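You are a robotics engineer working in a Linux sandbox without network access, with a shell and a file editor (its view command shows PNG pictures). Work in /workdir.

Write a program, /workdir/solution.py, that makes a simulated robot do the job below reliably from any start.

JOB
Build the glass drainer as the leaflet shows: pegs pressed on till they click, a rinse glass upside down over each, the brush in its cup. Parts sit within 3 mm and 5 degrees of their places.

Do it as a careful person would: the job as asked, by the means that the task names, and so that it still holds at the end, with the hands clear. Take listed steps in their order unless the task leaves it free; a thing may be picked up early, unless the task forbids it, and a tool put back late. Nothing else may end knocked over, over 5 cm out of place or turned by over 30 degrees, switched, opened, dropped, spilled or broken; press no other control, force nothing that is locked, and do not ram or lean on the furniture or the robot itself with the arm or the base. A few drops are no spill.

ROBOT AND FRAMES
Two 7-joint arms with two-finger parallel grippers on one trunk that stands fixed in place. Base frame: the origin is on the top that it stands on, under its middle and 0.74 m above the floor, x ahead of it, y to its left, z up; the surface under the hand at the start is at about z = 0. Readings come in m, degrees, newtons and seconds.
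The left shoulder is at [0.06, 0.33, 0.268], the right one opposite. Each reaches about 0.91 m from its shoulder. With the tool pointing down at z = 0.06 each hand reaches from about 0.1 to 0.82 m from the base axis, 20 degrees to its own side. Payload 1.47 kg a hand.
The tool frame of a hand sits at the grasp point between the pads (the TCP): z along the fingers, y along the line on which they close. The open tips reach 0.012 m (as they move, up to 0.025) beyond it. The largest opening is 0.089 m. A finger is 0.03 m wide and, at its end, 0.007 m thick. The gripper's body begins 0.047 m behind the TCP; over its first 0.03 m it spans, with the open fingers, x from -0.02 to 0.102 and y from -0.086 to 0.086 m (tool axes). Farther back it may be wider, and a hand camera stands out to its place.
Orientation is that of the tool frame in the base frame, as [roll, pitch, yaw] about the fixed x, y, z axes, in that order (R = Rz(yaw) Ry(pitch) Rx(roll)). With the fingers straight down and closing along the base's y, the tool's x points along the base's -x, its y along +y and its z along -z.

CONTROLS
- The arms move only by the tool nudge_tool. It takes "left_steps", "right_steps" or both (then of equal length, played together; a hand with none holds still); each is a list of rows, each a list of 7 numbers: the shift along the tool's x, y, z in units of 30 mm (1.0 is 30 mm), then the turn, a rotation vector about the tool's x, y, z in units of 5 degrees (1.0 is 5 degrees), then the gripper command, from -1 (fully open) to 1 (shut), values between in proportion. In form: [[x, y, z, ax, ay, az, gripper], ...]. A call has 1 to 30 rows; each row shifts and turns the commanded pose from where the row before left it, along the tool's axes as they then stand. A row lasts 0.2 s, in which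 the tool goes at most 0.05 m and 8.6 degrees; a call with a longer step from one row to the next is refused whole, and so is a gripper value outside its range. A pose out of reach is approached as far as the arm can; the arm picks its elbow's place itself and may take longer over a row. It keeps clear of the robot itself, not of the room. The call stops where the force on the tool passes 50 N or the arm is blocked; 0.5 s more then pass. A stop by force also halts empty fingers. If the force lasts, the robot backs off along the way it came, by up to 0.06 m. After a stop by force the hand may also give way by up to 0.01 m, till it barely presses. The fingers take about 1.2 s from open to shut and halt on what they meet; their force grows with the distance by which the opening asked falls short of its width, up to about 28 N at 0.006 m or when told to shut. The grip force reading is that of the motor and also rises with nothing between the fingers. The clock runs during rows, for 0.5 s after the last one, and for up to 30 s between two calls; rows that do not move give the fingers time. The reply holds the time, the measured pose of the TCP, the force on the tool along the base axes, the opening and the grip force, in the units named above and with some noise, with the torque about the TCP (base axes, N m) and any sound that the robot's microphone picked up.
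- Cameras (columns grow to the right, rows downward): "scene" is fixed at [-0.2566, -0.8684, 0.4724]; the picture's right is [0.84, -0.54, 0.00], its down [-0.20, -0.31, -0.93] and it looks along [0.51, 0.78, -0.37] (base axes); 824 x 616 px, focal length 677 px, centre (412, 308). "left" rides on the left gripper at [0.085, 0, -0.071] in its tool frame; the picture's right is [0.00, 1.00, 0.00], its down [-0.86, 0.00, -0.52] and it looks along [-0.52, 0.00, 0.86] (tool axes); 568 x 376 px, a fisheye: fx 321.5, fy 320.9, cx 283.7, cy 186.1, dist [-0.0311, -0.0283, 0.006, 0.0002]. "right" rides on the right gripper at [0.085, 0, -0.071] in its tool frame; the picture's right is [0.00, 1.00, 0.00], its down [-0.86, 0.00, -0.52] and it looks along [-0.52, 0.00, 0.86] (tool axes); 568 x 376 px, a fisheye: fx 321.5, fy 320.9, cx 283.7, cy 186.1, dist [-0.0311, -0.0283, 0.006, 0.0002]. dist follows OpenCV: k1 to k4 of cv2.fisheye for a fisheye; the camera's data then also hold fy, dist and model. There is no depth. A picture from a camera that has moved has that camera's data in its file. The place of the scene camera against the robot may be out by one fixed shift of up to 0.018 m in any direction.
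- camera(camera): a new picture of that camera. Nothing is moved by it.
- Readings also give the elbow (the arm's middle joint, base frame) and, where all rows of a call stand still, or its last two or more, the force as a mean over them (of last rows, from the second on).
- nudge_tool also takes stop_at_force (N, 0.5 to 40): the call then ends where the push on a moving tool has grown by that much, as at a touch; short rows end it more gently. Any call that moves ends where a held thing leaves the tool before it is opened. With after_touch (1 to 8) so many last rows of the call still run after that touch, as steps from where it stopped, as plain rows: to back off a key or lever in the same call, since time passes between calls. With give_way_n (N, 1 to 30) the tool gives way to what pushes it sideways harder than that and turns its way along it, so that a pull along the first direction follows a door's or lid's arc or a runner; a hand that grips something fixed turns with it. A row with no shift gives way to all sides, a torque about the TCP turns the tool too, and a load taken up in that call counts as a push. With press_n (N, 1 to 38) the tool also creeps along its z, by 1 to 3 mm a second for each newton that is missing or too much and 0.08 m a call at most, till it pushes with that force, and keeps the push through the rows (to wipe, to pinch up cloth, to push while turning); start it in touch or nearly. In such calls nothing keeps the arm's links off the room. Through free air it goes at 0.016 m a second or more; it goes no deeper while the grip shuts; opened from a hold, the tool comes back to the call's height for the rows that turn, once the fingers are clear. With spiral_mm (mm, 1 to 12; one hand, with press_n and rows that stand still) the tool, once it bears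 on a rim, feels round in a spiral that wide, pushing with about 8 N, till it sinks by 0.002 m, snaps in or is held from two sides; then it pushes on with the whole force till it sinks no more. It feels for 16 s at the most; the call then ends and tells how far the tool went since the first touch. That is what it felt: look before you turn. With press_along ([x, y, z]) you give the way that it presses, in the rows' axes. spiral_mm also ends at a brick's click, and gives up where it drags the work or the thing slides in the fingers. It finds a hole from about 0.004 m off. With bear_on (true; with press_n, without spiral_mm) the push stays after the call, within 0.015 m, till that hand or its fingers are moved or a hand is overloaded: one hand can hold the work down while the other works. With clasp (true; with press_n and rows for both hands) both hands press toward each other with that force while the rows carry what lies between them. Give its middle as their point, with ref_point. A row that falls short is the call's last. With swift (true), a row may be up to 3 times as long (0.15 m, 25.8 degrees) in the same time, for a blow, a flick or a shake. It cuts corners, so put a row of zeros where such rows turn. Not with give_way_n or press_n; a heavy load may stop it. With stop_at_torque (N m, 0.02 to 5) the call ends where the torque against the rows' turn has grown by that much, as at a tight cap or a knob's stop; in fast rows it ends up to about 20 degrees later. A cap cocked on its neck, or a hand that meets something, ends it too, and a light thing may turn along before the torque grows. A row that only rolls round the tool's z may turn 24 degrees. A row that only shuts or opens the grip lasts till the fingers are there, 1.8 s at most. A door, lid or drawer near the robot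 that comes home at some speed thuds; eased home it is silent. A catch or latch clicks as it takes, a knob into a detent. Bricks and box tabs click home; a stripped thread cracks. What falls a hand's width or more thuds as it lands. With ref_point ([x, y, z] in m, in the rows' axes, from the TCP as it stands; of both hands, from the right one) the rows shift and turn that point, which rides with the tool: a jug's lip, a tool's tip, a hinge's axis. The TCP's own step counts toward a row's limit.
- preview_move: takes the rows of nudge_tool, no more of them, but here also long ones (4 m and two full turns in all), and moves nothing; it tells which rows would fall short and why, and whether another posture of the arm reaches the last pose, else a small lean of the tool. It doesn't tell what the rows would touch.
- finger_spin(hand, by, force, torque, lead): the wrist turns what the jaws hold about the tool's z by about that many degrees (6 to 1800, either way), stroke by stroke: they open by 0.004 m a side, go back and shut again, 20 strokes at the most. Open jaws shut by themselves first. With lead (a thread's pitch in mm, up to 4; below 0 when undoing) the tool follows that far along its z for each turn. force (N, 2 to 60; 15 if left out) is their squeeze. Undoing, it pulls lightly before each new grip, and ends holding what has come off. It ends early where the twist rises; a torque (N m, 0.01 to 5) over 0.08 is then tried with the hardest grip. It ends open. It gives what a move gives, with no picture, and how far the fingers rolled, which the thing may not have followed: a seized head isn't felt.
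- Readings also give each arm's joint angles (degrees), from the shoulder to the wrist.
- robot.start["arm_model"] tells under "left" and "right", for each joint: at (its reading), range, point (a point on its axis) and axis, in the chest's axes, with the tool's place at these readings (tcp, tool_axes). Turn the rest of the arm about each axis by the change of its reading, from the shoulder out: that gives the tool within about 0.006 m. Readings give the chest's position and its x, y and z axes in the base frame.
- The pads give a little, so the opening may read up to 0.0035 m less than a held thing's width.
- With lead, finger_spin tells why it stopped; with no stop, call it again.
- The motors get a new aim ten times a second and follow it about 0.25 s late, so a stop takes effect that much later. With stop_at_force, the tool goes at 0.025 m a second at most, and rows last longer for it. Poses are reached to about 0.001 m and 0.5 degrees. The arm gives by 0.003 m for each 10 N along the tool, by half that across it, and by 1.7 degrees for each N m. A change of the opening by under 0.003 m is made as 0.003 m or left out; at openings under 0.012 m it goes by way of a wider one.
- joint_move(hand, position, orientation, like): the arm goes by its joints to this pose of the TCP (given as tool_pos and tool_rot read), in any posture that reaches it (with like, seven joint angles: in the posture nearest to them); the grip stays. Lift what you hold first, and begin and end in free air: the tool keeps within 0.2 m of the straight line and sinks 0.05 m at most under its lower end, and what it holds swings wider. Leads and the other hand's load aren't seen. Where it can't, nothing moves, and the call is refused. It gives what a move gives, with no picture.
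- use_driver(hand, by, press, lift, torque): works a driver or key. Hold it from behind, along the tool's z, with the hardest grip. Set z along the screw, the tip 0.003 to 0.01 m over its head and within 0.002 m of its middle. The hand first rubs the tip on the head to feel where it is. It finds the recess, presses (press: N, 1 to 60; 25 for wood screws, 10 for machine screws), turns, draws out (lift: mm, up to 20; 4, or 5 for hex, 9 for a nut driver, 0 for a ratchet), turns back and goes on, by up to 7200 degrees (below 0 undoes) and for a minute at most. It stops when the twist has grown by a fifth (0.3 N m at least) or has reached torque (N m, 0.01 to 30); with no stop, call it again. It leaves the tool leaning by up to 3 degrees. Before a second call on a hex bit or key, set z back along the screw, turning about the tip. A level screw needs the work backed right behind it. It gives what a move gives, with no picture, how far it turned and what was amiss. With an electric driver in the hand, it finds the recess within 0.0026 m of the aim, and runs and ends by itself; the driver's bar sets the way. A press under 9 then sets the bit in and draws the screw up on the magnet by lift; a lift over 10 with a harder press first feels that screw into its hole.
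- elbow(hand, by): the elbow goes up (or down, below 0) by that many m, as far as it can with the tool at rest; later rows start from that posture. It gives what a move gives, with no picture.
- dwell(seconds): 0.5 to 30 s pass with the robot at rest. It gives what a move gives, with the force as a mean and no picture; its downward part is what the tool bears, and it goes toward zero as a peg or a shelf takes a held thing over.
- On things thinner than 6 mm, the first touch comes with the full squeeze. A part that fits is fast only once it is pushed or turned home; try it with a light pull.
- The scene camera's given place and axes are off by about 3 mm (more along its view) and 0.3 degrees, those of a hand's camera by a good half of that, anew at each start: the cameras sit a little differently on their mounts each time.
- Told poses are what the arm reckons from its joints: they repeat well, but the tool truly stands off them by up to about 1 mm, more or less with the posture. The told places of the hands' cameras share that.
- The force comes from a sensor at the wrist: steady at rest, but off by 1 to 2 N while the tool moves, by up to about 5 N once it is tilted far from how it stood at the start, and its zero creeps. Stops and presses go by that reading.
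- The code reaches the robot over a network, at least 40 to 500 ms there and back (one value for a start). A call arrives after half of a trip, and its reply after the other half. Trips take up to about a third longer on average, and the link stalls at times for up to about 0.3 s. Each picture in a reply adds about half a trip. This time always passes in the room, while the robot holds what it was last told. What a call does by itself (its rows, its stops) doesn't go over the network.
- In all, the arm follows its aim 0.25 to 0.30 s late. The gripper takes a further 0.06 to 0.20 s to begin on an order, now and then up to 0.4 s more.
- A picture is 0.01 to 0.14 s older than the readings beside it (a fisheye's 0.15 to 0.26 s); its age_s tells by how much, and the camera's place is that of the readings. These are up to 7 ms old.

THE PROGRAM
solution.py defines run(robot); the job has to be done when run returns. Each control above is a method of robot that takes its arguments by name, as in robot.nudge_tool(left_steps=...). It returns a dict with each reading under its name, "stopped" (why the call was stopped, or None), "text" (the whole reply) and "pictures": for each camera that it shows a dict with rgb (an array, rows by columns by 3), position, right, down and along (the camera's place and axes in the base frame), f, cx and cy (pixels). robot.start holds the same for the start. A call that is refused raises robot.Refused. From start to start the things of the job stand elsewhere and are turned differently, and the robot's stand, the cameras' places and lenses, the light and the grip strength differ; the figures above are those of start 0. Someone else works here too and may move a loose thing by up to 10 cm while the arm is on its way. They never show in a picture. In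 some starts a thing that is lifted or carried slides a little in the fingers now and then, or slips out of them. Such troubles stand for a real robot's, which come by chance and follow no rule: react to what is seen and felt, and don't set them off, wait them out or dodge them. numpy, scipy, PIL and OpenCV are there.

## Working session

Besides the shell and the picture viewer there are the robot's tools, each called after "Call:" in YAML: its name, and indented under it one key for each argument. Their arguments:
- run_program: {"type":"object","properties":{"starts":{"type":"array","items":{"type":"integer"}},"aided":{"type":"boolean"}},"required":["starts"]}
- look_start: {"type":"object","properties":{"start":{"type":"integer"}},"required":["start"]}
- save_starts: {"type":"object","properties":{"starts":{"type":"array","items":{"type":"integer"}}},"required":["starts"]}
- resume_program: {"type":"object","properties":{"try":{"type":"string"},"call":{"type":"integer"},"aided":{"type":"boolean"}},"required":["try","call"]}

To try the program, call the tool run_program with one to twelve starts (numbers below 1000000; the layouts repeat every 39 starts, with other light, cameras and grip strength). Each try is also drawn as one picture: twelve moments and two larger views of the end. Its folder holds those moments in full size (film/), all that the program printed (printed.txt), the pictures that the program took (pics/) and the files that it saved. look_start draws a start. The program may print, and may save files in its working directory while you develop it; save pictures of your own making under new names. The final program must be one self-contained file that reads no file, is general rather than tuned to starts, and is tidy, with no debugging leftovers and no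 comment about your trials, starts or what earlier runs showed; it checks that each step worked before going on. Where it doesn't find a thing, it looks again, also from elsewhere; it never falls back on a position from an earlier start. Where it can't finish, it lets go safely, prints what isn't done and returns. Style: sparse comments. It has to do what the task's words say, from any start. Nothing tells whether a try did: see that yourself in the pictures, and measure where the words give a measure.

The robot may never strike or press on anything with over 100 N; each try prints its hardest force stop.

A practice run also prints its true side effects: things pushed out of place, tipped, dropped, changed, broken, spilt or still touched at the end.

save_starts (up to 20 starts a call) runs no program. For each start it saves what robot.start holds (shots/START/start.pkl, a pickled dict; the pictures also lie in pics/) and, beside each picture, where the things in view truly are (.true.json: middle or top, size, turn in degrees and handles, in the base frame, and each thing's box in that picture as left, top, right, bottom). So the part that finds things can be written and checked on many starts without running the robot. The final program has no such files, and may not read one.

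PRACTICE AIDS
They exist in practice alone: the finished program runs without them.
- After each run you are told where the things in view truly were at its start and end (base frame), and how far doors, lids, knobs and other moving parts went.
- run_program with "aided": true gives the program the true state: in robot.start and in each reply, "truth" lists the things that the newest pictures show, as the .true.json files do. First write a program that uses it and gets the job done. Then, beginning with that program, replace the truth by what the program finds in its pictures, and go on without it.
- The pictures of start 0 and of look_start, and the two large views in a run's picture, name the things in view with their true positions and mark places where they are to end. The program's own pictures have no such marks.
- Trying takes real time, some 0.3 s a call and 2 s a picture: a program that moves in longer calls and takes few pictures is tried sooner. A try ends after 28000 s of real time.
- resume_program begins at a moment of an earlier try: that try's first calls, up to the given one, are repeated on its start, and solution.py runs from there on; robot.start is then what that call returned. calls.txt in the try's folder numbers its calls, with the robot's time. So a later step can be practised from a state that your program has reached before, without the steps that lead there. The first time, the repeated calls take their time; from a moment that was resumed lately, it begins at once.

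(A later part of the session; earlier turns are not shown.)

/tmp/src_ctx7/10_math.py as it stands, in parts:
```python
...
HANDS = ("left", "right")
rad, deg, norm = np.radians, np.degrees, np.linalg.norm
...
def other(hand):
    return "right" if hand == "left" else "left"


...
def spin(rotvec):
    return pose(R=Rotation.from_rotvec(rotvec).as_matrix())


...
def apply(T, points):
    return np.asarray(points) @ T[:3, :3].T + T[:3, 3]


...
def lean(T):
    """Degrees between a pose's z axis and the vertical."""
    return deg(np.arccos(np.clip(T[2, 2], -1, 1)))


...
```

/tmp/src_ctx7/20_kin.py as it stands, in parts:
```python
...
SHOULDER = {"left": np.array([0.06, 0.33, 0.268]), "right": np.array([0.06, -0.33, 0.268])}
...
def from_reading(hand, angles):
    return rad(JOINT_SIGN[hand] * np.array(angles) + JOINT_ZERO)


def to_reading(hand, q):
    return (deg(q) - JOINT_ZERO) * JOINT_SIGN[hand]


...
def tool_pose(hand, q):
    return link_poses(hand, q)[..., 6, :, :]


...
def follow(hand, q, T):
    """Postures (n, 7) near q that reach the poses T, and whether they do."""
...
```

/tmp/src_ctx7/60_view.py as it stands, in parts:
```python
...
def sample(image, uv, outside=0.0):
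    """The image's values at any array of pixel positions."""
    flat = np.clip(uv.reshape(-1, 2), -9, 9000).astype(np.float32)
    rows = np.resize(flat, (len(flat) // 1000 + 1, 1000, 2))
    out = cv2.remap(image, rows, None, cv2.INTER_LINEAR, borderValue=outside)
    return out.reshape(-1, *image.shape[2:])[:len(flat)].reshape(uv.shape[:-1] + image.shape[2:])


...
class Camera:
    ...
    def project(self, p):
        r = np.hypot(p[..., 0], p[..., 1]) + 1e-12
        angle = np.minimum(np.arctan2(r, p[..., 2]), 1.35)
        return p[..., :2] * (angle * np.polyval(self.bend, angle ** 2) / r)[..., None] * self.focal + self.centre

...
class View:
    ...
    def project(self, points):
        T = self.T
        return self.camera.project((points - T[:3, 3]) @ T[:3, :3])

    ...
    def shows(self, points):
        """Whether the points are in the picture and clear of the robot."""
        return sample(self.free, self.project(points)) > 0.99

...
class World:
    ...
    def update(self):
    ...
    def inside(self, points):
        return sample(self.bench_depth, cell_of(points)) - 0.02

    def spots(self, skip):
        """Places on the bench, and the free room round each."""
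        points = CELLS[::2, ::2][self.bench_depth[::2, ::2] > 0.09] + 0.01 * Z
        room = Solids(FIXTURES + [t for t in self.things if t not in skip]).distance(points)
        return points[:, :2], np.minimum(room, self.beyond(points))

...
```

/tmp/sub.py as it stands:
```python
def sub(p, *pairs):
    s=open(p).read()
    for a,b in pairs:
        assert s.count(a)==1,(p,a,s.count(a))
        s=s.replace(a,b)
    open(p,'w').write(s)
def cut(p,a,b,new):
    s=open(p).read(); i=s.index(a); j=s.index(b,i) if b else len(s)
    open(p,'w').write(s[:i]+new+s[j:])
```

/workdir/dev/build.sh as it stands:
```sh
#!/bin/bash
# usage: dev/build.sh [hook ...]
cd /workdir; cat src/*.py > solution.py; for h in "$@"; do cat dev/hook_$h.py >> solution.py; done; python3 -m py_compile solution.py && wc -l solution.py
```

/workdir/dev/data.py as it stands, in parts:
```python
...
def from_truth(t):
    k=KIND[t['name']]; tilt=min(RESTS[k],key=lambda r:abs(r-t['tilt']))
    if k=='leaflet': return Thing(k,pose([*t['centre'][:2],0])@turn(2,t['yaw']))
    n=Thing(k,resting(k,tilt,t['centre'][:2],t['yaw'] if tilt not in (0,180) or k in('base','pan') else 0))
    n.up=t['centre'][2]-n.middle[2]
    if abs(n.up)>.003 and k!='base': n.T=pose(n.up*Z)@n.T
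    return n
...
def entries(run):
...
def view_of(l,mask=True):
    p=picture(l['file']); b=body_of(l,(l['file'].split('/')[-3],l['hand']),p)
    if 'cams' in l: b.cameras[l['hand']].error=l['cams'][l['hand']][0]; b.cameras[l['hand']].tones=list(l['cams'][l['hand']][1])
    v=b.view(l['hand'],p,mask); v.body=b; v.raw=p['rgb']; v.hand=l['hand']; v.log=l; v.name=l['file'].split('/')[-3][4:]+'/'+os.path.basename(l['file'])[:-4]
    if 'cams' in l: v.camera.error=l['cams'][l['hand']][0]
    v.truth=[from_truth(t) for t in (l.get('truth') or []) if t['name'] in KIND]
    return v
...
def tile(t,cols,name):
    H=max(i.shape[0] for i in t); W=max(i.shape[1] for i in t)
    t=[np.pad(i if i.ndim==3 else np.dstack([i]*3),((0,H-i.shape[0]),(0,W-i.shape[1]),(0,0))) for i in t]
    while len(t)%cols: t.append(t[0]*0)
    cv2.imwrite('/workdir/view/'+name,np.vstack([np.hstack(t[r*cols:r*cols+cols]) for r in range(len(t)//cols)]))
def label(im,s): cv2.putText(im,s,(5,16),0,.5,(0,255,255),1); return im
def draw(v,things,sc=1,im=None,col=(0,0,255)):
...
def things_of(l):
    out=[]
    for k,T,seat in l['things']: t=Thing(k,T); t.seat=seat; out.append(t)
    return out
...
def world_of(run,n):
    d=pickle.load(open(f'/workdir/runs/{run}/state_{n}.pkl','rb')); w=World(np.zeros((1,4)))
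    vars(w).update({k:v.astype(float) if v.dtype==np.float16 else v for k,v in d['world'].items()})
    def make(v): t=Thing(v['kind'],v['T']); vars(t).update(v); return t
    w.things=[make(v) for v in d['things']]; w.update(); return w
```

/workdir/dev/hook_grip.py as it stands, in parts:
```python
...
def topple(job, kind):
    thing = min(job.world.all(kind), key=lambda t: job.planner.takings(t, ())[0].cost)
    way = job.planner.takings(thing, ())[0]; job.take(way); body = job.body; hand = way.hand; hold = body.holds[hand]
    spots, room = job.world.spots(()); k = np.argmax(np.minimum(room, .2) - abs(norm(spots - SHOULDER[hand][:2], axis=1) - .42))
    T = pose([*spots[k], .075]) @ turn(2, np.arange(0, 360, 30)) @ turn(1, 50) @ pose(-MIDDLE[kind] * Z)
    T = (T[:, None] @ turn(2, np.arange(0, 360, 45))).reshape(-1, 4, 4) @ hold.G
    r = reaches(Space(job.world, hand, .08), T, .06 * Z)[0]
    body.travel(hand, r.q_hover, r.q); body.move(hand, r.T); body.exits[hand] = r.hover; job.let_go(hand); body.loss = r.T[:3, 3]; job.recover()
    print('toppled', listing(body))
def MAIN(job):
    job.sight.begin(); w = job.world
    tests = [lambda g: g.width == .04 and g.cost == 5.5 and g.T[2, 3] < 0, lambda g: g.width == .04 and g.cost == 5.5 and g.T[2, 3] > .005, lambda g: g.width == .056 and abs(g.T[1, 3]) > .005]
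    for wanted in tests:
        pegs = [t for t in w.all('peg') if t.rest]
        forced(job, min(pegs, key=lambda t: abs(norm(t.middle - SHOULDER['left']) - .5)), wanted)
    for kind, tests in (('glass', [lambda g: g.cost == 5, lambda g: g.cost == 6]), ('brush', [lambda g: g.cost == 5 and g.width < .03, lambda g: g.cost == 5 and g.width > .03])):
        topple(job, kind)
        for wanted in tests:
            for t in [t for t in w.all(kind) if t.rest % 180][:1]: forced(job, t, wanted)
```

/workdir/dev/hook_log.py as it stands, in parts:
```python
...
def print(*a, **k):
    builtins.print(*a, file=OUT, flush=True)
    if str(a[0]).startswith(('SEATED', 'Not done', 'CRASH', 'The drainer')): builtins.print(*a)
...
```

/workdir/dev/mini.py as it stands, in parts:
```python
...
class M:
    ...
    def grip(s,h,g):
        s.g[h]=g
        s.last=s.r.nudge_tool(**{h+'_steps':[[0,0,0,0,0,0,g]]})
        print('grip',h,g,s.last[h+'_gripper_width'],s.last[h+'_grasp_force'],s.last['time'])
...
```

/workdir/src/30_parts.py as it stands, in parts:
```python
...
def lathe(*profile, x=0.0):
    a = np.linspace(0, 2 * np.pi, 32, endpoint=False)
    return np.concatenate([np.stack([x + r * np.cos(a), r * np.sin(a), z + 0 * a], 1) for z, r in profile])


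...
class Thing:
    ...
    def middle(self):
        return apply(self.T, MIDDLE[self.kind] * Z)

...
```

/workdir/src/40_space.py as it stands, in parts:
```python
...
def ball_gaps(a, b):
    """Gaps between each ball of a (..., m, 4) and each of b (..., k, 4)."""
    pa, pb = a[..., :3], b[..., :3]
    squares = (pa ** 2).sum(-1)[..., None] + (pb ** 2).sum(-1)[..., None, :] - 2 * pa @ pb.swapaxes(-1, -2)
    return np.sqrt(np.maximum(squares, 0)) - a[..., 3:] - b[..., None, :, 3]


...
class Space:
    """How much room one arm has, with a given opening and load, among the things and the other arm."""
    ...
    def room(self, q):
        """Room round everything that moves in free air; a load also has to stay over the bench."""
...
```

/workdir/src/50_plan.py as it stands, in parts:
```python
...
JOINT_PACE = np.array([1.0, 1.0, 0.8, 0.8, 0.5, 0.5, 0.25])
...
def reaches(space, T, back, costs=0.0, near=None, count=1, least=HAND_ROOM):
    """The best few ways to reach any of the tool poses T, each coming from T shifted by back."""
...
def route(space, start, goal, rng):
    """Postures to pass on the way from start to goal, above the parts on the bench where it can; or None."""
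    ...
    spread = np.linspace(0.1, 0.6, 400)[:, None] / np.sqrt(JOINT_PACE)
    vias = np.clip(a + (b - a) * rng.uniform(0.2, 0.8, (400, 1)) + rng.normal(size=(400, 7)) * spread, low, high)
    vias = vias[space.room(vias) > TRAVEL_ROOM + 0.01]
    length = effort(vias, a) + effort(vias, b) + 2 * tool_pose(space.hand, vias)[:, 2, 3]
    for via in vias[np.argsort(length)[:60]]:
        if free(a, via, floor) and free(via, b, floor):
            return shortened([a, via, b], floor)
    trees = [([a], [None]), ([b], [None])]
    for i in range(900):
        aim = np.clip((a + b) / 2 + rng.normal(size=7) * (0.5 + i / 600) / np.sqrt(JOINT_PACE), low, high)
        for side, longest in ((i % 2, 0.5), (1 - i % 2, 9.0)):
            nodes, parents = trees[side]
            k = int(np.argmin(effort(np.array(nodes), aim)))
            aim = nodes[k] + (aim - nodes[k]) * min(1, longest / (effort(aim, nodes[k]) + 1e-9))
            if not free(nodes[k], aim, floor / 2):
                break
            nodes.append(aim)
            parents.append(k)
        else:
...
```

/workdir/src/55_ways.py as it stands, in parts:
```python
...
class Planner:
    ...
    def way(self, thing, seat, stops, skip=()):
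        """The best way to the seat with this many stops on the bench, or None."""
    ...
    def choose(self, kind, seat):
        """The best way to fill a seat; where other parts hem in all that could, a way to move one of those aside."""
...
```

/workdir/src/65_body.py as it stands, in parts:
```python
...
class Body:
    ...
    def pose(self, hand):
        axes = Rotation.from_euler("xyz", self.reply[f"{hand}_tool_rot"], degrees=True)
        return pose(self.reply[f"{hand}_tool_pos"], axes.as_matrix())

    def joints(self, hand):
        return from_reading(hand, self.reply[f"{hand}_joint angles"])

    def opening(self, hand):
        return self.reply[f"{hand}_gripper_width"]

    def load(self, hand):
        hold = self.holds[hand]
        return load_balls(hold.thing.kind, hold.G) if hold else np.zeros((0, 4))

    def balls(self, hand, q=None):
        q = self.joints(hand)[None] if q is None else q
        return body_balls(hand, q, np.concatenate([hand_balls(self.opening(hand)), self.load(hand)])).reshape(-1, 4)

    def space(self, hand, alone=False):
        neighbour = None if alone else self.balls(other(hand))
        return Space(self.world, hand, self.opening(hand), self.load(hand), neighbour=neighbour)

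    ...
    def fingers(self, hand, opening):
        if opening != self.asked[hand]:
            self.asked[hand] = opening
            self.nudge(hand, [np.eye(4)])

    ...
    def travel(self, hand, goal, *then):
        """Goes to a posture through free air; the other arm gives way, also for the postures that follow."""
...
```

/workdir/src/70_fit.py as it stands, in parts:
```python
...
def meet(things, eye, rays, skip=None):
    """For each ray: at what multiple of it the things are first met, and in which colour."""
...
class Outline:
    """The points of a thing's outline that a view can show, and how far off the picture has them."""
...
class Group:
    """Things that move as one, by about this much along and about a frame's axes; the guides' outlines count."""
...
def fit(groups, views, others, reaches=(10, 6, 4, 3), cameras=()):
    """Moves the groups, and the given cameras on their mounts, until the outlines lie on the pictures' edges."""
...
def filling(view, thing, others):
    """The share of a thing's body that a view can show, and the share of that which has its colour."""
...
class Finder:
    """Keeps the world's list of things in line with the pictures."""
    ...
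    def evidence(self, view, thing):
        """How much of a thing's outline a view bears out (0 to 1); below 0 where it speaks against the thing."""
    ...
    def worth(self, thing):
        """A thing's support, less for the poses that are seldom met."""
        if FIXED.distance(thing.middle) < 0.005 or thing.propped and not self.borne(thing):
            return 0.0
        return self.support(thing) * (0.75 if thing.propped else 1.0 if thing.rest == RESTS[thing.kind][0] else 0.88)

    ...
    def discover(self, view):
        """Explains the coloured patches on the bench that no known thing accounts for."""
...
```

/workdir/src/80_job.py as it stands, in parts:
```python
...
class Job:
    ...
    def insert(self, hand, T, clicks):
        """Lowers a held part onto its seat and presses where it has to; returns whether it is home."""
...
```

```bash
cd /workdir/dev && cat > t2.py <<'EOF'
from data import *
L=entries('025_start25'); tiles=[]
for l in L:
    if 165<l['n']<=256:
        v=view_of(l); g=[t for t in v.truth if t.kind=='glass' and t.middle[0]<0.1]
        im=draw(v,things_of(l)); 
        for t in g: cv2.circle(im,tuple(v.project(t.middle).round().astype(int).tolist()),25,(0,255,0),2)
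        tiles.append(cv2.resize(label(im,f"{l['n']} {l['hand']} {l['who'][2]} {[t.middle.round(2).tolist() for t in g]}"),None,fx=.7,fy=.7))
tiles.append(cv2.resize(cv2.imread('/workdir/runs/025_start25/world.png'),None,fx=.5,fy=.5))
tile(tiles,4,'fl.png')
EOF
python3 t2.py
```

```text
(no output)
```

View /workdir/view/fl.png

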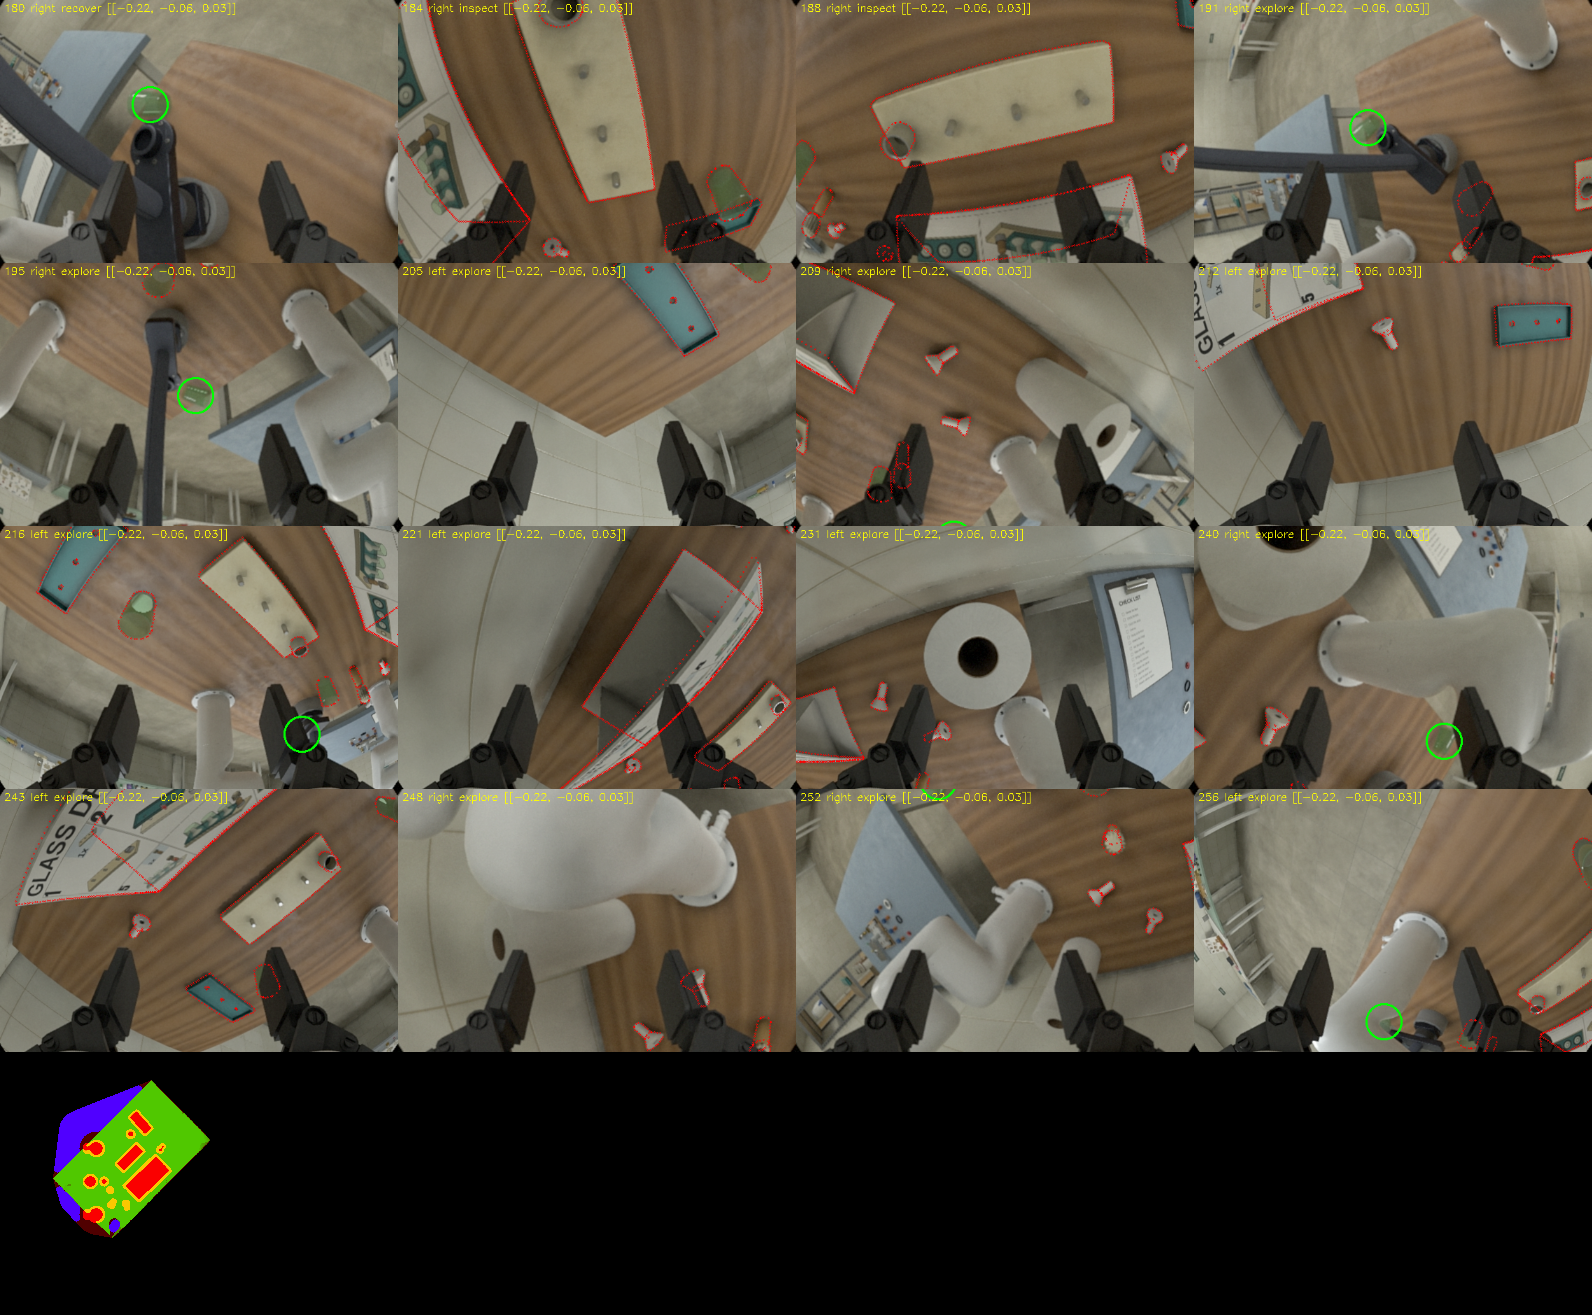

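```bash
cd /workdir/dev && cat > fake.py <<'EOF'
from data import *
import data, time
class Fake:
    class Refused(Exception): pass
    def __init__(s,reply): s.r=dict(reply,text='',stopped=None); s.moves=0
    def setq(s,h,q):
        T=tool_pose(h,q); s.r=dict(s.r)
        s.r[h+'_joint angles']=to_reading(h,q).tolist(); s.r[h+'_tool_pos']=T[:3,3].tolist(); s.r[h+'_tool_rot']=Rotation.from_matrix(T[:3,:3]).as_euler('xyz',degrees=True).tolist()
    def joint_move(s,hand,position,orientation,like): s.setq(hand,from_reading(hand,like)); s.moves+=1; return s.r
    def dwell(s,seconds): return s.r
    def nudge_tool(s,**k):
        h='left' if 'left_steps' in k else 'right'; q=from_reading(h,s.r[h+'_joint angles']); T=tool_pose(h,q)
        for row in k[h+'_steps']:
            T=T@pose(np.array(row[:3])*.03)@spin(rad(np.array(row[3:6])*5)); q=follow(h,q[None],T[None])[0][0]
        s.setq(h,q); s.r[h+'_gripper_width']=(1-row[6])/2*.089; return s.r
def body_at(run,n):
    l=[l for l in entries(run) if l['n']<=n][-1]
    b=Body.__new__(Body); b.robot=Fake(l['reply']); b.reply=b.robot.r; b.world=world_of(run,n)
    for t in b.world.things: t.sure=True
    b.asked={h:b.opening(h) for h in HANDS}; b.holds,b.exits=dict.fromkeys(HANDS),dict.fromkeys(HANDS); b.aims={h:b.joints(h) for h in HANDS}; b.snaps=0; b.rng=np.random.default_rng(0)
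    return b
if __name__=='__main__':
  _route=Body.route
  def w_route(s,h,g,alone=False):
    t=time.time(); p=_route(s,h,g,alone); sp=s.space(h,alone)
    print('   route',h,'alone' if alone else '',p and len(p),'rooms',sp.room(np.array([s.joints(h),g])).round(3),deg(s.joints(h)).round(),deg(g).round(),'%.1fs'%(time.time()-t)); return p
  Body.route=w_route
  for run,n,kind,seat in (('024_start5',303,'glass',2),('024_start5',239,'peg',0),('024_start23',431,'brush',0),('024_start26',326,'glass',2),('024_start28',292,'glass',2)):
    b=body_at(run,n); way=Planner(b.world).choose(kind,seat); print(run,way.hand,way.thing.middle.round(3))
    b.fingers(way.hand,way.grip.opening)
    try: b.travel(way.hand,way.pick.q_hover,way.pick.q); print('  ok',b.robot.moves)
    except Mishap as m: print('  ',m, 'gap to other',ball_gaps(b.balls(way.hand,way.pick.q_hover[None]),b.balls(other(way.hand))).min().round(3))
EOF
time python3 fake.py
```

```text
024_start5 right [0.127 0.127 0.036]
   route right alone 4 rooms [0.03  0.042] [151. -20.  -0.  95.   0. 110. 121.] [ 81.   5.   0.  54.  -0.  49. -14.] 0.5s
   route left  1 rooms [0.067 0.058] [-18.  -8.  -0.  47.   0.  55. -18.] [-50. -20.   0.  95.   0. 110. -18.] 0.0s
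   route right  3 rooms [0.03  0.053] [151. -20.  -0.  95.   0. 110. 121.] [ 81.   5.   0.  54.  -0.  49. -14.] 0.8s
  ok 8
024_start5 right [0.309 0.224 0.014]
   route right alone 5 rooms [0.031 0.045] [151. -20.  -0.  95.  -0. 110. 120.] [ 69.  48.  -4. 115.   1.  82. -10.] 0.6s
   route left  1 rooms [0.078 0.078] [-23. -11.  -1.  44.  -0.  55.   6.] [-10. -20.   0.  95.   0. 110.   6.] 0.0s
   route right  None rooms [0.031 0.045] [151. -20.  -0.  95.  -0. 110. 120.] [ 69.  48.  -4. 115.   1.  82. -10.] 1.2s
   the right arm finds no free way gap to other 0.121
024_start23 right [0.161 0.154 0.06 ]
   route right alone 1 rooms [0.059 0.05 ] [  20.  -15.   -0.   60.    0.   75. -106.] [ 76.   7.   2.  65.  -0.  58. -86.] 0.0s
   route left  1 rooms [0.073 0.057] [-19.  -9.  -0.  47.  -0.  56.  11.] [-60. -20.   0.  95.   0. 110.  11.] 0.0s
   the right arm finds no free way gap to other 0.009
024_start26 right [0.195 0.232 0.036]
   route right alone 3 rooms [0.033 0.044] [ 146.  -20.    3.   95.    1.  110. -152.] [76. 25.  0. 82. -0. 57. 90.] 0.4s
   route left  1 rooms [0.067 0.061] [-18.  -8.  -1.  47.   0.  55. -19.] [-40. -20.   0.  95.   0. 110. -19.] 0.0s
   route right  5 rooms [0.033 0.054] [ 146.  -20.    3.   95.    1.  110. -152.] [76. 25.  0. 82. -0. 57. 90.] 0.4s
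  ok 9
024_start28 right [0.155 0.171 0.036]
   route right alone 3 rooms [0.037 0.048] [ 128.  -40.    1.   40.    1.   80. -150.] [79. 13.  0. 65. -0. 52. 30.] 0.7s
   route left  4 rooms [0.066 0.052] [-25. -13.   2.  42.   0.  55.  98.] [-160.  -20.    0.   95.    0.  110.   98.] 0.8s
   route right  3 rooms [0.037 0.056] [ 128.  -40.    1.   40.    1.   80. -150.] [79. 13.  0. 65. -0. 52. 30.] 0.6s
  ok 13
real	1m16.167s
user	1m21.259s
sys	0m0.360s
```

```bash
cd /workdir/dev && cat > t3.py <<'EOF'
from fake import *
cases=[]
if not os.path.exists('/tmp/cases.pkl'):
    for run,n,kind,seat in (('024_start5',303,'glass',2),('024_start5',239,'peg',0),('024_start26',326,'glass',2),('024_start28',292,'glass',2)):
        b=body_at(run,n); way=Planner(b.world).choose(kind,seat); cases.append((run,n,way.hand,way.grip.opening,way.pick.q_hover,way.pick.q))
    pickle.dump(cases,open('/tmp/cases.pkl','wb'))
for run,n,h,op,qh,q in pickle.load(open('/tmp/cases.pkl','rb')):
    out=[]; t0=time.time(); b0=body_at(run,n); r0=b0.reply
    for seed in range(8):
        b=b0; b.robot=Fake(r0); b.reply=b.robot.r; b.world.refused=[]; b.asked={k:b.opening(k) for k in HANDS}; b.rng=np.random.default_rng(seed); b.fingers(h,op)
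        try: b.travel(h,qh,q); out.append(b.robot.moves)
        except Mishap: out.append(None)
    print(run,n,out,'%.1fs'%((time.time()-t0)/8),flush=True)
EOF
python3 t3.py; cd .. && python3 - <<'EOF'
import sys; sys.path.insert(0,'/tmp')
from sub import *
sub('src/50_plan.py',('''    for i in range(900):
        aim = np.clip((a + b) / 2 + rng.normal(size=7) * (0.5 + i / 600) / np.sqrt(JOINT_PACE), low, high)
''','''    for i in range(4000):
        aim = np.clip((a + b) / 2 + rng.normal(size=7) * (0.5 + i % 600 / 600) / np.sqrt(JOINT_PACE), low, high)
'''))
EOF
cd dev; python3 t3.py
```

```text
024_start5 303 [8, 9, None, None, None, None, None, None] 2.0s
024_start5 239 [None, 12, None, 9, None, 10, None, None] 2.5s
024_start26 326 [9, None, None, 6, None, 8, None, 8] 3.0s
024_start28 292 [13, 14, 8, 8, 11, 14, None, 6] 1.6s
024_start5 303 [8, 9, 9, 11, 10, 8, 8, 8] 2.0s
024_start5 239 [12, 10, 9, 9, 9, 10, 12, 10] 3.5s
024_start26 326 [9, 8, 8, 6, 11, 8, 12, 8] 2.7s
024_start28 292 [13, 14, 8, 8, 11, 14, 4, 6] 2.1s
```

```bash
cd /workdir && python3 - <<'EOF'
import sys; sys.path.insert(0,'/tmp')
from sub import *
sub('dev/hook_grip.py',
("abs(norm(spots - SHOULDER[hand][:2], axis=1) - .42))","abs(norm(spots - SHOULDER[hand][:2], axis=1) - .42) - (spots[:, 0] < .25) - 3 * np.maximum(0, .18 - job.world.inside(np.c_[spots, 0 * spots[:, 0]])))"),
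("    r = reaches(Space(job.world, hand, .08), T, .06 * Z)[0]\n","    r = next(r for r in reaches(Space(job.world, hand, .08), T, .07 * Z, count=30) if body.route(hand, r.q_hover, True))\n"),
("    for wanted in tests:\n        pegs","    for wanted in []:\n        pegs"))
EOF
dev/build.sh log grip
```

```text
2265 solution.py
```

Call:
run_program:
  starts: [25,28]
  aided: true

```text
start 25: the program ran to its end; ended at 119 s after 74 calls; force stops 0; side effects: none; picture: runs/026_start25/film.png
truly, at the start (base frame, m): drip pan middle [0.503, 0.587, 0.009], turned 132.0 degrees; rinse glass middle [0.402, 0.474, 0.036], turned 153.0 degrees; rinse glass middle [0.263, 0.038, 0.036], turned 94.0 degrees; rinse glass middle [0.137, 0.001, 0.036], turned 49.0 degrees; glass brush middle [0.197, -0.086, 0.06], turned 0.0 degrees; drying peg middle [0.709, 0.333, 0.014], turned 55.0 degrees; drying peg middle [0.396, 0.091, 0.014], turned -104.0 degrees; drying peg middle [0.681, 0.459, 0.014], turned 122.0 degrees; glass drainer leaflet middle [0.568, 0.035, 0.133], turned -136.0 degrees; drainer base middle [0.396, 0.241, 0.024], turned -135.0 degrees
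truly, at the end (base frame, m): drip pan middle [0.503, 0.587, 0.009], turned 132.0 degrees; rinse glass middle [0.402, 0.474, 0.036], turned 153.0 degrees; rinse glass middle [0.311, 0.055, 0.036], turned 97.0 degrees; rinse glass middle [0.137, 0.001, 0.036], turned 49.0 degrees; glass brush middle [0.197, -0.086, 0.06], turned 0.0 degrees; drying peg middle [0.709, 0.333, 0.014], turned 55.0 degrees; drying peg middle [0.396, 0.091, 0.014], turned -104.0 degrees; drying peg middle [0.681, 0.459, 0.014], turned 122.0 degrees; drainer base middle [0.396, 0.241, 0.024], turned -135.0 degrees; glass drainer leaflet middle [0.568, 0.035, 0.133], turned -136.0 degrees
CRASH Traceback (most recent call last):
  File "solution.py", line 2226, in run
    try: MAIN(job)
         ~~~~^^^^^
  File "solution.py", line 2263, in MAIN
    topple(job, kind)
    ~~~~~~^^^^^^^^^^^
  File "solution.py", line 2249, in topple
    way = job.planner.takings(thing, ())[0]; job.take(way); body = job.body; hand = way.hand; hold = body.holds[hand]
                                             ~~~~~~~~^^^^^
  File "solution.py", line 1875, in take
    self.sight.confirm(hand, thing)
    ~~~~~~~~~~~~~~~~~~^^^^^^^^^^^^^
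  File "solution.py", line 2162, in wrapped
    try: r = f(self, *a, **k)
             ~^^^^^^^^^^^^^^^
  File "solution.py", line 1765, in confirm
    self.body.fail(hand, f"does not find the {thing.kind} where it was")
    ~~~~~~~~~~~~~~^^^^^^^^^^^^^^^^^^^^^^^^^^^^^^^^^^^^^^^^^^^^^^^^^^^^^^
  File "solution.py", line 1189, in fail
    raise Mishap(f"the {hand} arm {what}")
<run_path>.Mishap: the right arm does not find the glass where it was

SEATED 0 calls 74 pictures 17 wall 203 cpu 27

start 28: the program ran to its end; ended at 305 s after 161 calls; force stops 0; side effects: none; picture: runs/026_start28/film.png
truly, at the start (base frame, m): drip pan middle [0.381, 0.493, 0.009], turned -150.0 degrees; rinse glass middle [0.155, 0.172, 0.036], turned -23.0 degrees; rinse glass middle [0.11, -0.097, 0.036], turned -106.0 degrees; rinse glass middle [0.344, -0.032, 0.036], turned 27.0 degrees; glass brush middle [0.298, 0.245, 0.06], turned -161.0 degrees; drying peg middle [0.717, 0.425, 0.014], turned -97.0 degrees; drying peg middle [0.526, 0.348, 0.014], turned -151.0 degrees; drying peg middle [0.605, 0.28, 0.014], turned -60.0 degrees; glass drainer leaflet middle [0.609, 0.078, 0.133], turned -136.0 degrees; drainer base middle [0.396, 0.17, 0.024], turned -135.0 degrees
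truly, at the end (base frame, m): drip pan middle [0.381, 0.493, 0.009], turned -150.0 degrees; rinse glass middle [0.155, 0.172, 0.036], turned -23.0 degrees; rinse glass middle [0.11, -0.097, 0.036], turned -106.0 degrees; rinse glass middle [0.342, -0.16, 0.026], turned -6.0 degrees; glass brush middle [0.424, -0.1, 0.015], turned -158.0 degrees; drying peg middle [0.717, 0.425, 0.014], turned -97.0 degrees; drying peg middle [0.526, 0.348, 0.014], turned -151.0 degrees; drying peg middle [0.605, 0.28, 0.014], turned -60.0 degrees; drainer base middle [0.396, 0.17, 0.024], turned -135.0 degrees; glass drainer leaflet middle [0.609, 0.078, 0.133], turned -136.0 degrees
SEATED 0 calls 161 pictures 30 wall 543 cpu 37
```

```bash
cd /workdir && cut -c1-200 runs/026_start25/dev.txt | head -70; echo; cut -c1-200 runs/026_start28/dev.txt | head -70
```

```text
MISHAP the left arm finds no free way
surveyed 15 pa[0.502,0.587] ba[0.395,0.24] gl[0.402,0.473] pe[0.395,0.092] pe[0.707,0.333] le[0.568,0.033] pe[0.68,0.458] gl[0.262,0.038] gl[0.137,-0.0] br[0.197,-0.086] missing [] ['err[1.4, -0.1, -1
  #70 confirm glass ev 0.98 moved 0.9 0.0deg err[0.0, -0.9, 0.0] tilt 0/0
MISHAP the right arm does not find the glass where it was
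  #74 confirm glass ev -0.50 moved 0.0 0.0deg err[-48.0, -17.9, 0.0] tilt 0/0
CRASH Traceback (most recent call last):
  File "solution.py", line 2226, in run
    try: MAIN(job)
         ~~~~^^^^^
  File "solution.py", line 2263, in MAIN
    topple(job, kind)
    ~~~~~~^^^^^^^^^^^
  File "solution.py", line 2249, in topple
    way = job.planner.takings(thing, ())[0]; job.take(way); body = job.body; hand = way.hand; hold = body.holds[hand]
                                             ~~~~~~~~^^^^^
  File "solution.py", line 1875, in take
    self.sight.confirm(hand, thing)
    ~~~~~~~~~~~~~~~~~~^^^^^^^^^^^^^
  File "solution.py", line 2162, in wrapped
    try: r = f(self, *a, **k)
             ~^^^^^^^^^^^^^^^
  File "solution.py", line 1765, in confirm
    self.body.fail(hand, f"does not find the {thing.kind} where it was")
    ~~~~~~~~~~~~~~^^^^^^^^^^^^^^^^^^^^^^^^^^^^^^^^^^^^^^^^^^^^^^^^^^^^^^
  File "solution.py", line 1189, in fail
    raise Mishap(f"the {hand} arm {what}")
<run_path>.Mishap: the right arm does not find the glass where it was

SEATED 0 calls 74 pictures 17 wall 203 cpu 27

surveyed 14 pa[0.381,0.494] ba[0.395,0.17] pe[0.605,0.282] pe[0.526,0.349] pe[0.717,0.426] le[0.608,0.077] br[0.297,0.245] gl[0.11,-0.097] gl[0.344,-0.032] gl[0.155,0.171] missing [] ['err[0.1, -0.7, 
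  #58 confirm glass ev 0.82 moved 0.2 0.0deg err[-0.0, 0.5, 0.0] tilt 0/0
  #61 confirm glass ev 0.74 moved 0.2 0.0deg err[0.1, 0.6, 0.0] tilt 0/0
  #63 t126 clasp glass 0.0552 [ 0.344 -0.032  0.07 ]
toppled pa[0.381,0.494] ba[0.395,0.17] pe[0.605,0.282] pe[0.526,0.349] pe[0.717,0.426] le[0.608,0.077] br[0.297,0.245] gl[0.11,-0.097] gl[0.155,0.171] gl86[0.333,-0.286]
== FORCED glass 0.055 5.0 [-16.  -0.  51.]
  #81 confirm glass ev 0.99 moved 0.7 0.5deg err[0.5, 0.5, 0.1] tilt 86/86
  #84 confirm glass ev 0.99 moved 0.4 0.2deg err[0.3, 0.2, 0.1] tilt 86/86
  #86 t169 clasp glass 0.0543 [ 0.329 -0.3    0.043]
  #96 hold glass moved [-2.2, 0.1, 1.8] 4.1deg err[-0.2, 0.4, 0.3] tilt 82/82 was err[-0.3, 2.6, 2.1] tilt 86/82
#100 t193 nudge l lower<set_down {'stop_at_force': 3} p[0.3403, -0.1728, 0.0443] F[0.1, 0.1, -0.3] w0.054 stopped in row 8 (left hand): touch
  lowered 0.6
   down err[0.5, -0.1, 0.1] tilt 86/86
== FORCED glass 0.072 6 [ -6. -13.  36.]
  #111 confirm glass ev 0.92 moved 0.3 0.2deg err[0.0, -0.2, 0.1] tilt 86/86
  #114 confirm glass ev 0.97 moved 0.3 0.0deg err[0.2, 0.1, 0.1] tilt 86/86
  #116 t224 clasp glass 0.072 [ 0.333 -0.162  0.032]
  #120 hold glass moved [-0.0, 0.0, 0.6] 0.4deg err[0.3, 0.1, 0.8] tilt 86/86 was err[0.3, 0.1, 1.4] tilt 86/86
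#124 t238 nudge l lower<set_down {'stop_at_force': 3} p[0.3269, -0.16, 0.0323] F[0.0, 0.0, 0.6] w0.072 stopped in row 7 (left hand): touch
  lowered -0.3
   down err[-0.1, 0.4, 0.1] tilt 86/86
  #136 confirm brush ev 0.88 moved 1.1 0.0deg err[-1.5, -0.2, 0.0] tilt 0/0
  #139 confirm brush ev 0.86 moved 0.4 0.0deg err[-1.1, -0.2, 0.0] tilt 0/0
  #141 t270 clasp brush 0.0316 [0.297 0.244 0.112]
  #161 inspect match 0.96 err[0.1, -0.9, -15.0] 0.0deg
toppled pa[0.381,0.494] ba[0.395,0.171] pe[0.526,0.349] le[0.609,0.078] gl[0.11,-0.097] gl[0.155,0.171] pe[0.605,0.282] gl86[0.342,-0.16] pe[0.717,0.426] br88[0.404,-0.063]
NO WAY brush
NO WAY brush
SEATED 0 calls 161 pictures 30 wall 543 cpu 37
```

```bash
cd /workdir/dev && cat > t2.py <<'EOF'
from data import *
L=entries('026_start28'); tiles=[]
for i,l in enumerate(L):
    if l['n']>141:
        v=view_of(l); th=things_of(L[min(i+1,len(L)-1)])
        tr=[o for o in l['truth'] if 'brush' in o['name']]
        print(l['n'],[(o['centre'],o['tilt'],o['yaw']) for o in tr],[(t.middle.round(3),lean(t.T).round()) for t in th if t.kind=='brush'])
        tiles.append(label(draw(v,th),f"{l['n']} {l['hand']} {l['who'][2]}"))
tile(tiles,2,'fl.png')
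EOF
python3 t2.py
```

```text
154 [([0.424, -0.1, 0.015], 88, -158.0)] []
158 [([0.424, -0.1, 0.015], 88, -158.0)] [(array([ 0.404, -0.063,  0.06 ]), np.float64(174.0))]
161 [([0.424, -0.1, 0.015], 88, -158.0)] [(array([ 0.404, -0.063,  0.06 ]), np.float64(174.0))]
```

View /workdir/view/fl.png

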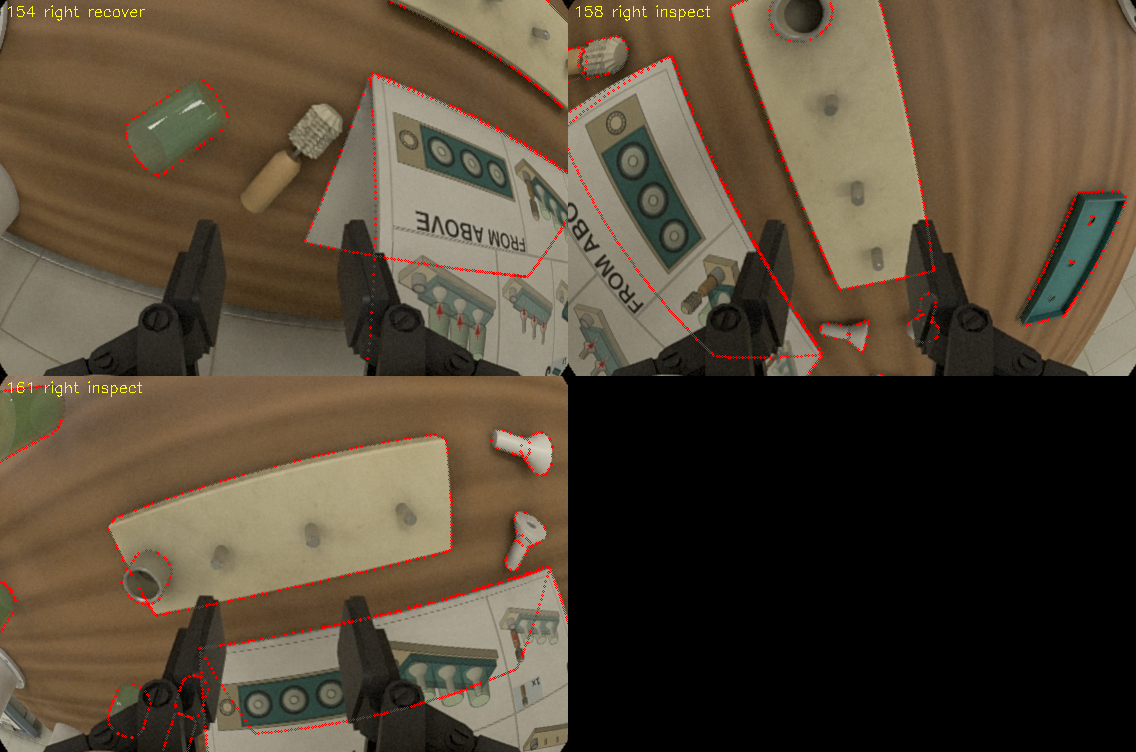

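```bash
cd /workdir/dev && cat > t4.py <<'EOF'
from data import *
L=entries('026_start28'); l=[l for l in L if l['n']==154][0]
v=view_of(l); w=world_of('024_start28',292); w.things=things_of(l); w.update()
f=Finder(w); f.views=[v]; f.disturbed=False
_admit=Finder.admit
tiles=[]
def admit(s,view,guesses):
    for g in guesses:
        t=Thing(g.kind,g.T); im=draw(v,[t],sc=2,col=(255,0,0)); fit([Group([t])],[view],w.things); o=Outline(view,t,w.things)
        print(t.kind,t.rest,t.middle.round(3),'ev',f.evidence(view,t),'fill',np.round(filling(view,t,w.things),2),'matched',o.matched[o.bare>0].mean().round(2),(o.bare>0).sum(),o.whole,'worth',f.worth(t))
        if t.kind=='brush' and t.rest: tiles.append(draw(v,[t],sc=2,im=im)[100:500,400:800])
    return _admit(s,view,guesses)
Finder.admit=admit
f.discover(v)
for c in ('pale','tan','solid'): tiles.append(cv2.resize((v.colours[c]*255).astype(np.uint8),None,fx=2,fy=2)[100:500,400:800])
tile(tiles,3,'fl.png')
EOF
python3 t4.py
```

```text
peg 102.5 [ 0.425 -0.054  0.014] ev -0.5 fill [0.97 0.92] matched 0.31 32 43 worth 0.0
peg 0 [ 0.413 -0.061  0.028] ev -0.5 fill [1.   0.89] matched 0.49 36 38 worth 0.0
brush 0 [ 0.384 -0.057  0.06 ] ev -0.5 fill [1.   0.84] matched 0.48 27 39 worth 0.0
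brush 88 [ 0.419 -0.027  0.015] ev -0.5 fill [1.   0.88] matched 0.54 32 38 worth 0.0
peg 102.5 [ 0.417 -0.091  0.014] ev -0.5 fill [1.   0.61] matched 0.24 45 45 worth 0.0
peg 0 [ 0.428 -0.136  0.028] ev -0.5 fill [1.   0.43] matched 0.2 37 37 worth 0.0
brush 0 [ 0.42  -0.107  0.06 ] ev -1.0 fill [1.   0.13] matched 0.01 35 35 worth 0.0
brush 88 [ 0.472 -0.081  0.015] ev -1.0 fill [1.   0.24] matched 0.03 31 33 worth 0.0
```

View /workdir/view/fl.png

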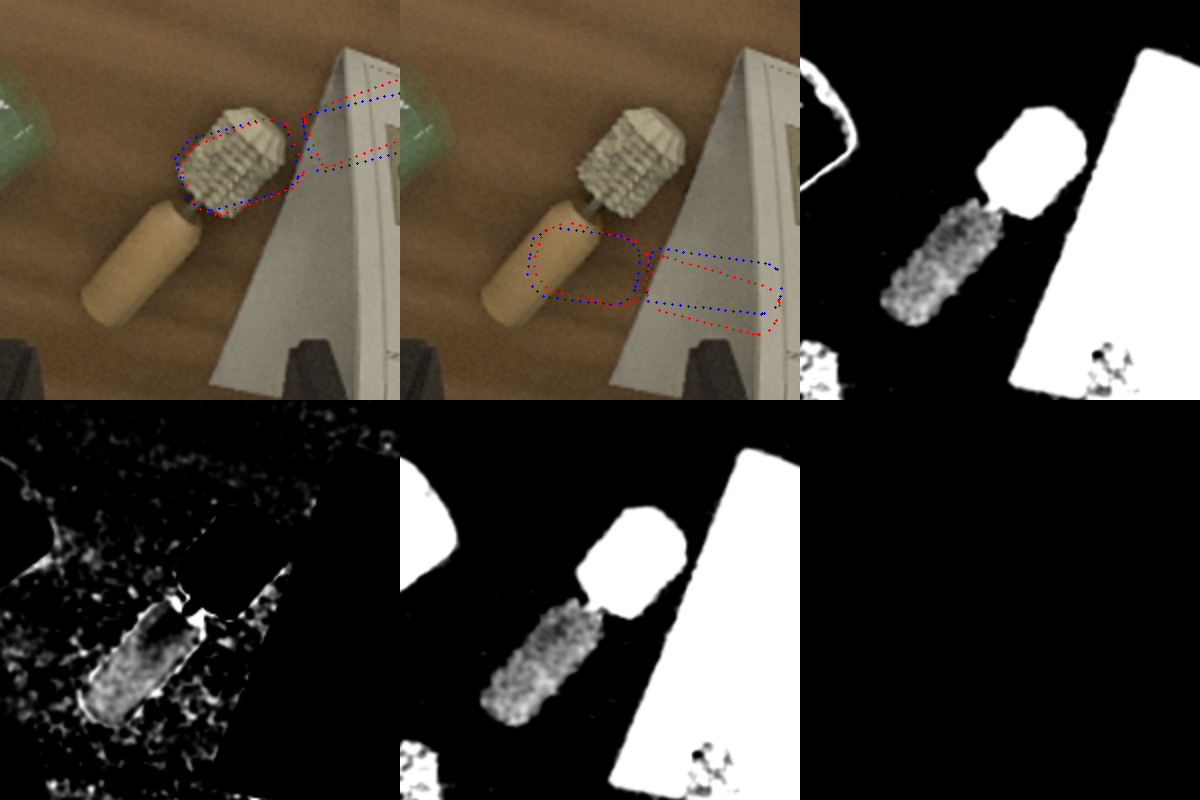

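```bash
cd /workdir/dev && cat > t5.py <<'EOF'
from data import *
import glob
def chroma(v):
    log=np.log(cv2.GaussianBlur(v.rgb,(0,0),1.0)+3); c=log[...,:2]-log[...,1:]
    red,yellow=np.moveaxis(c-np.median(v.camera.tones,0),2,0); return .35*yellow-red,yellow
for r in sorted(glob.glob('/workdir/runs/024_*'))+['/workdir/runs/026_start28']:
    run=os.path.basename(r); L=entries(run); H=[];D=[];W=[]
    for l in L[2:30]:
        tr=[from_truth(t) for t in l['truth'] or [] if 'brush' in t['name'] and t['tilt']<5 and t['centre'][2]<.065]
        if not tr: continue
        v=view_of(l); t=tr[0]
        if norm(t.middle-v.eye)>.5: continue
        P=apply(t.T,lathe((.015,.004),(.03,.004),(.045,.004))); th=things_of(l)
        ok=v.shows(P)&(meet([t],v.eye,P-v.eye)[1]=='tan')
        g,y=chroma(v); uv=v.project(P)[ok]
        H+=list(np.c_[sample(g,uv),sample(y,uv),sample(v.colours['tan'],uv)]) if ok.any() else []
        uv=v.project(apply(t.T,lathe((.095,.004)))); D+=list(np.c_[sample(g,uv),sample(y,uv)])
        P=apply(t.T,lathe((0,.035),(0,.05))); ok=v.shows(P)&np.isinf(meet(th+[t],v.eye,P-v.eye)[0]); uv=v.project(P)[ok]
        W+=list(np.c_[sample(g,uv),sample(y,uv),sample(v.colours['tan'],uv)]) if ok.any() else []
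    p=lambda A,i:np.percentile(np.array(A)[:,i],(10,50,90)).round(2).tolist()
    if H: print(run[4:],'handle g',p(H,0),'y',p(H,1),'tan %.2f'%np.mean(np.array(H)[:,2]),'| head y',p(D,1)[2],'| wood g',p(W,0),'y',p(W,1),'tan %.2f'%np.mean(np.array(W)[:,2]))
EOF
python3 t5.py
```

```text
start23 handle g [0.06, 0.08, 0.1] y [0.31, 0.4, 0.51] tan 0.99 | head y 0.0 | wood g [-0.02, 0.0, 0.02] y [-0.19, -0.1, 0.03] tan 0.01
start24 handle g [0.05, 0.06, 0.08] y [0.13, 0.2, 0.34] tan 0.94 | head y 0.0 | wood g [-0.01, -0.0, 0.01] y [-0.04, -0.01, 0.05] tan 0.02
start25 handle g [0.06, 0.07, 0.1] y [-0.05, 0.06, 0.13] tan 0.64 | head y 0.0 | wood g [-0.01, -0.0, 0.01] y [-0.24, -0.11, 0.01] tan 0.00
start26 handle g [0.05, 0.06, 0.08] y [0.05, 0.15, 0.24] tan 0.90 | head y 0.0 | wood g [-0.02, 0.0, 0.01] y [-0.01, 0.03, 0.06] tan 0.04
start27 handle g [0.05, 0.07, 0.09] y [0.03, 0.11, 0.2] tan 0.86 | head y 0.0 | wood g [-0.02, -0.01, 0.01] y [-0.14, -0.03, 0.03] tan 0.00
start28 handle g [0.05, 0.07, 0.08] y [0.09, 0.2, 0.31] tan 0.95 | head y 0.0 | wood g [-0.02, -0.01, 0.01] y [-0.2, -0.13, -0.02] tan 0.00
start30 handle g [0.06, 0.08, 0.1] y [0.04, 0.15, 0.34] tan 0.89 | head y 0.0 | wood g [-0.02, 0.0, 0.02] y [-0.09, 0.0, 0.08] tan 0.05
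start31 handle g [0.06, 0.07, 0.29] y [-0.05, 0.11, 0.17] tan 0.56 | head y 0.0 | wood g [-0.01, 0.0, 0.01] y [-0.16, -0.08, -0.01] tan 0.00
start32 handle g [0.03, 0.06, 0.08] y [0.18, 0.24, 0.32] tan 0.92 | head y 0.0 | wood g [-0.01, 0.0, 0.02] y [-0.1, -0.01, 0.04] tan 0.02
start33 handle g [0.05, 0.07, 0.08] y [0.09, 0.18, 0.37] tan 0.92 | head y 0.0 | wood g [-0.02, -0.0, 0.01] y [-0.02, 0.03, 0.08] tan 0.03
start34 handle g [0.06, 0.07, 0.08] y [0.18, 0.28, 0.4] tan 0.99 | head y 0.0 | wood g [-0.01, 0.0, 0.03] y [-0.22, -0.15, 0.01] tan 0.00
start5 handle g [0.04, 0.06, 0.07] y [0.12, 0.23, 0.36] tan 0.95 | head y 0.0 | wood g [-0.02, -0.01, 0.01] y [-0.09, 0.02, 0.06] tan 0.01
start28 handle g [0.06, 0.07, 0.08] y [0.03, 0.1, 0.24] tan 0.81 | head y 0.0 | wood g [-0.02, -0.0, 0.01] y [-0.13, -0.05, 0.02] tan 0.00
```

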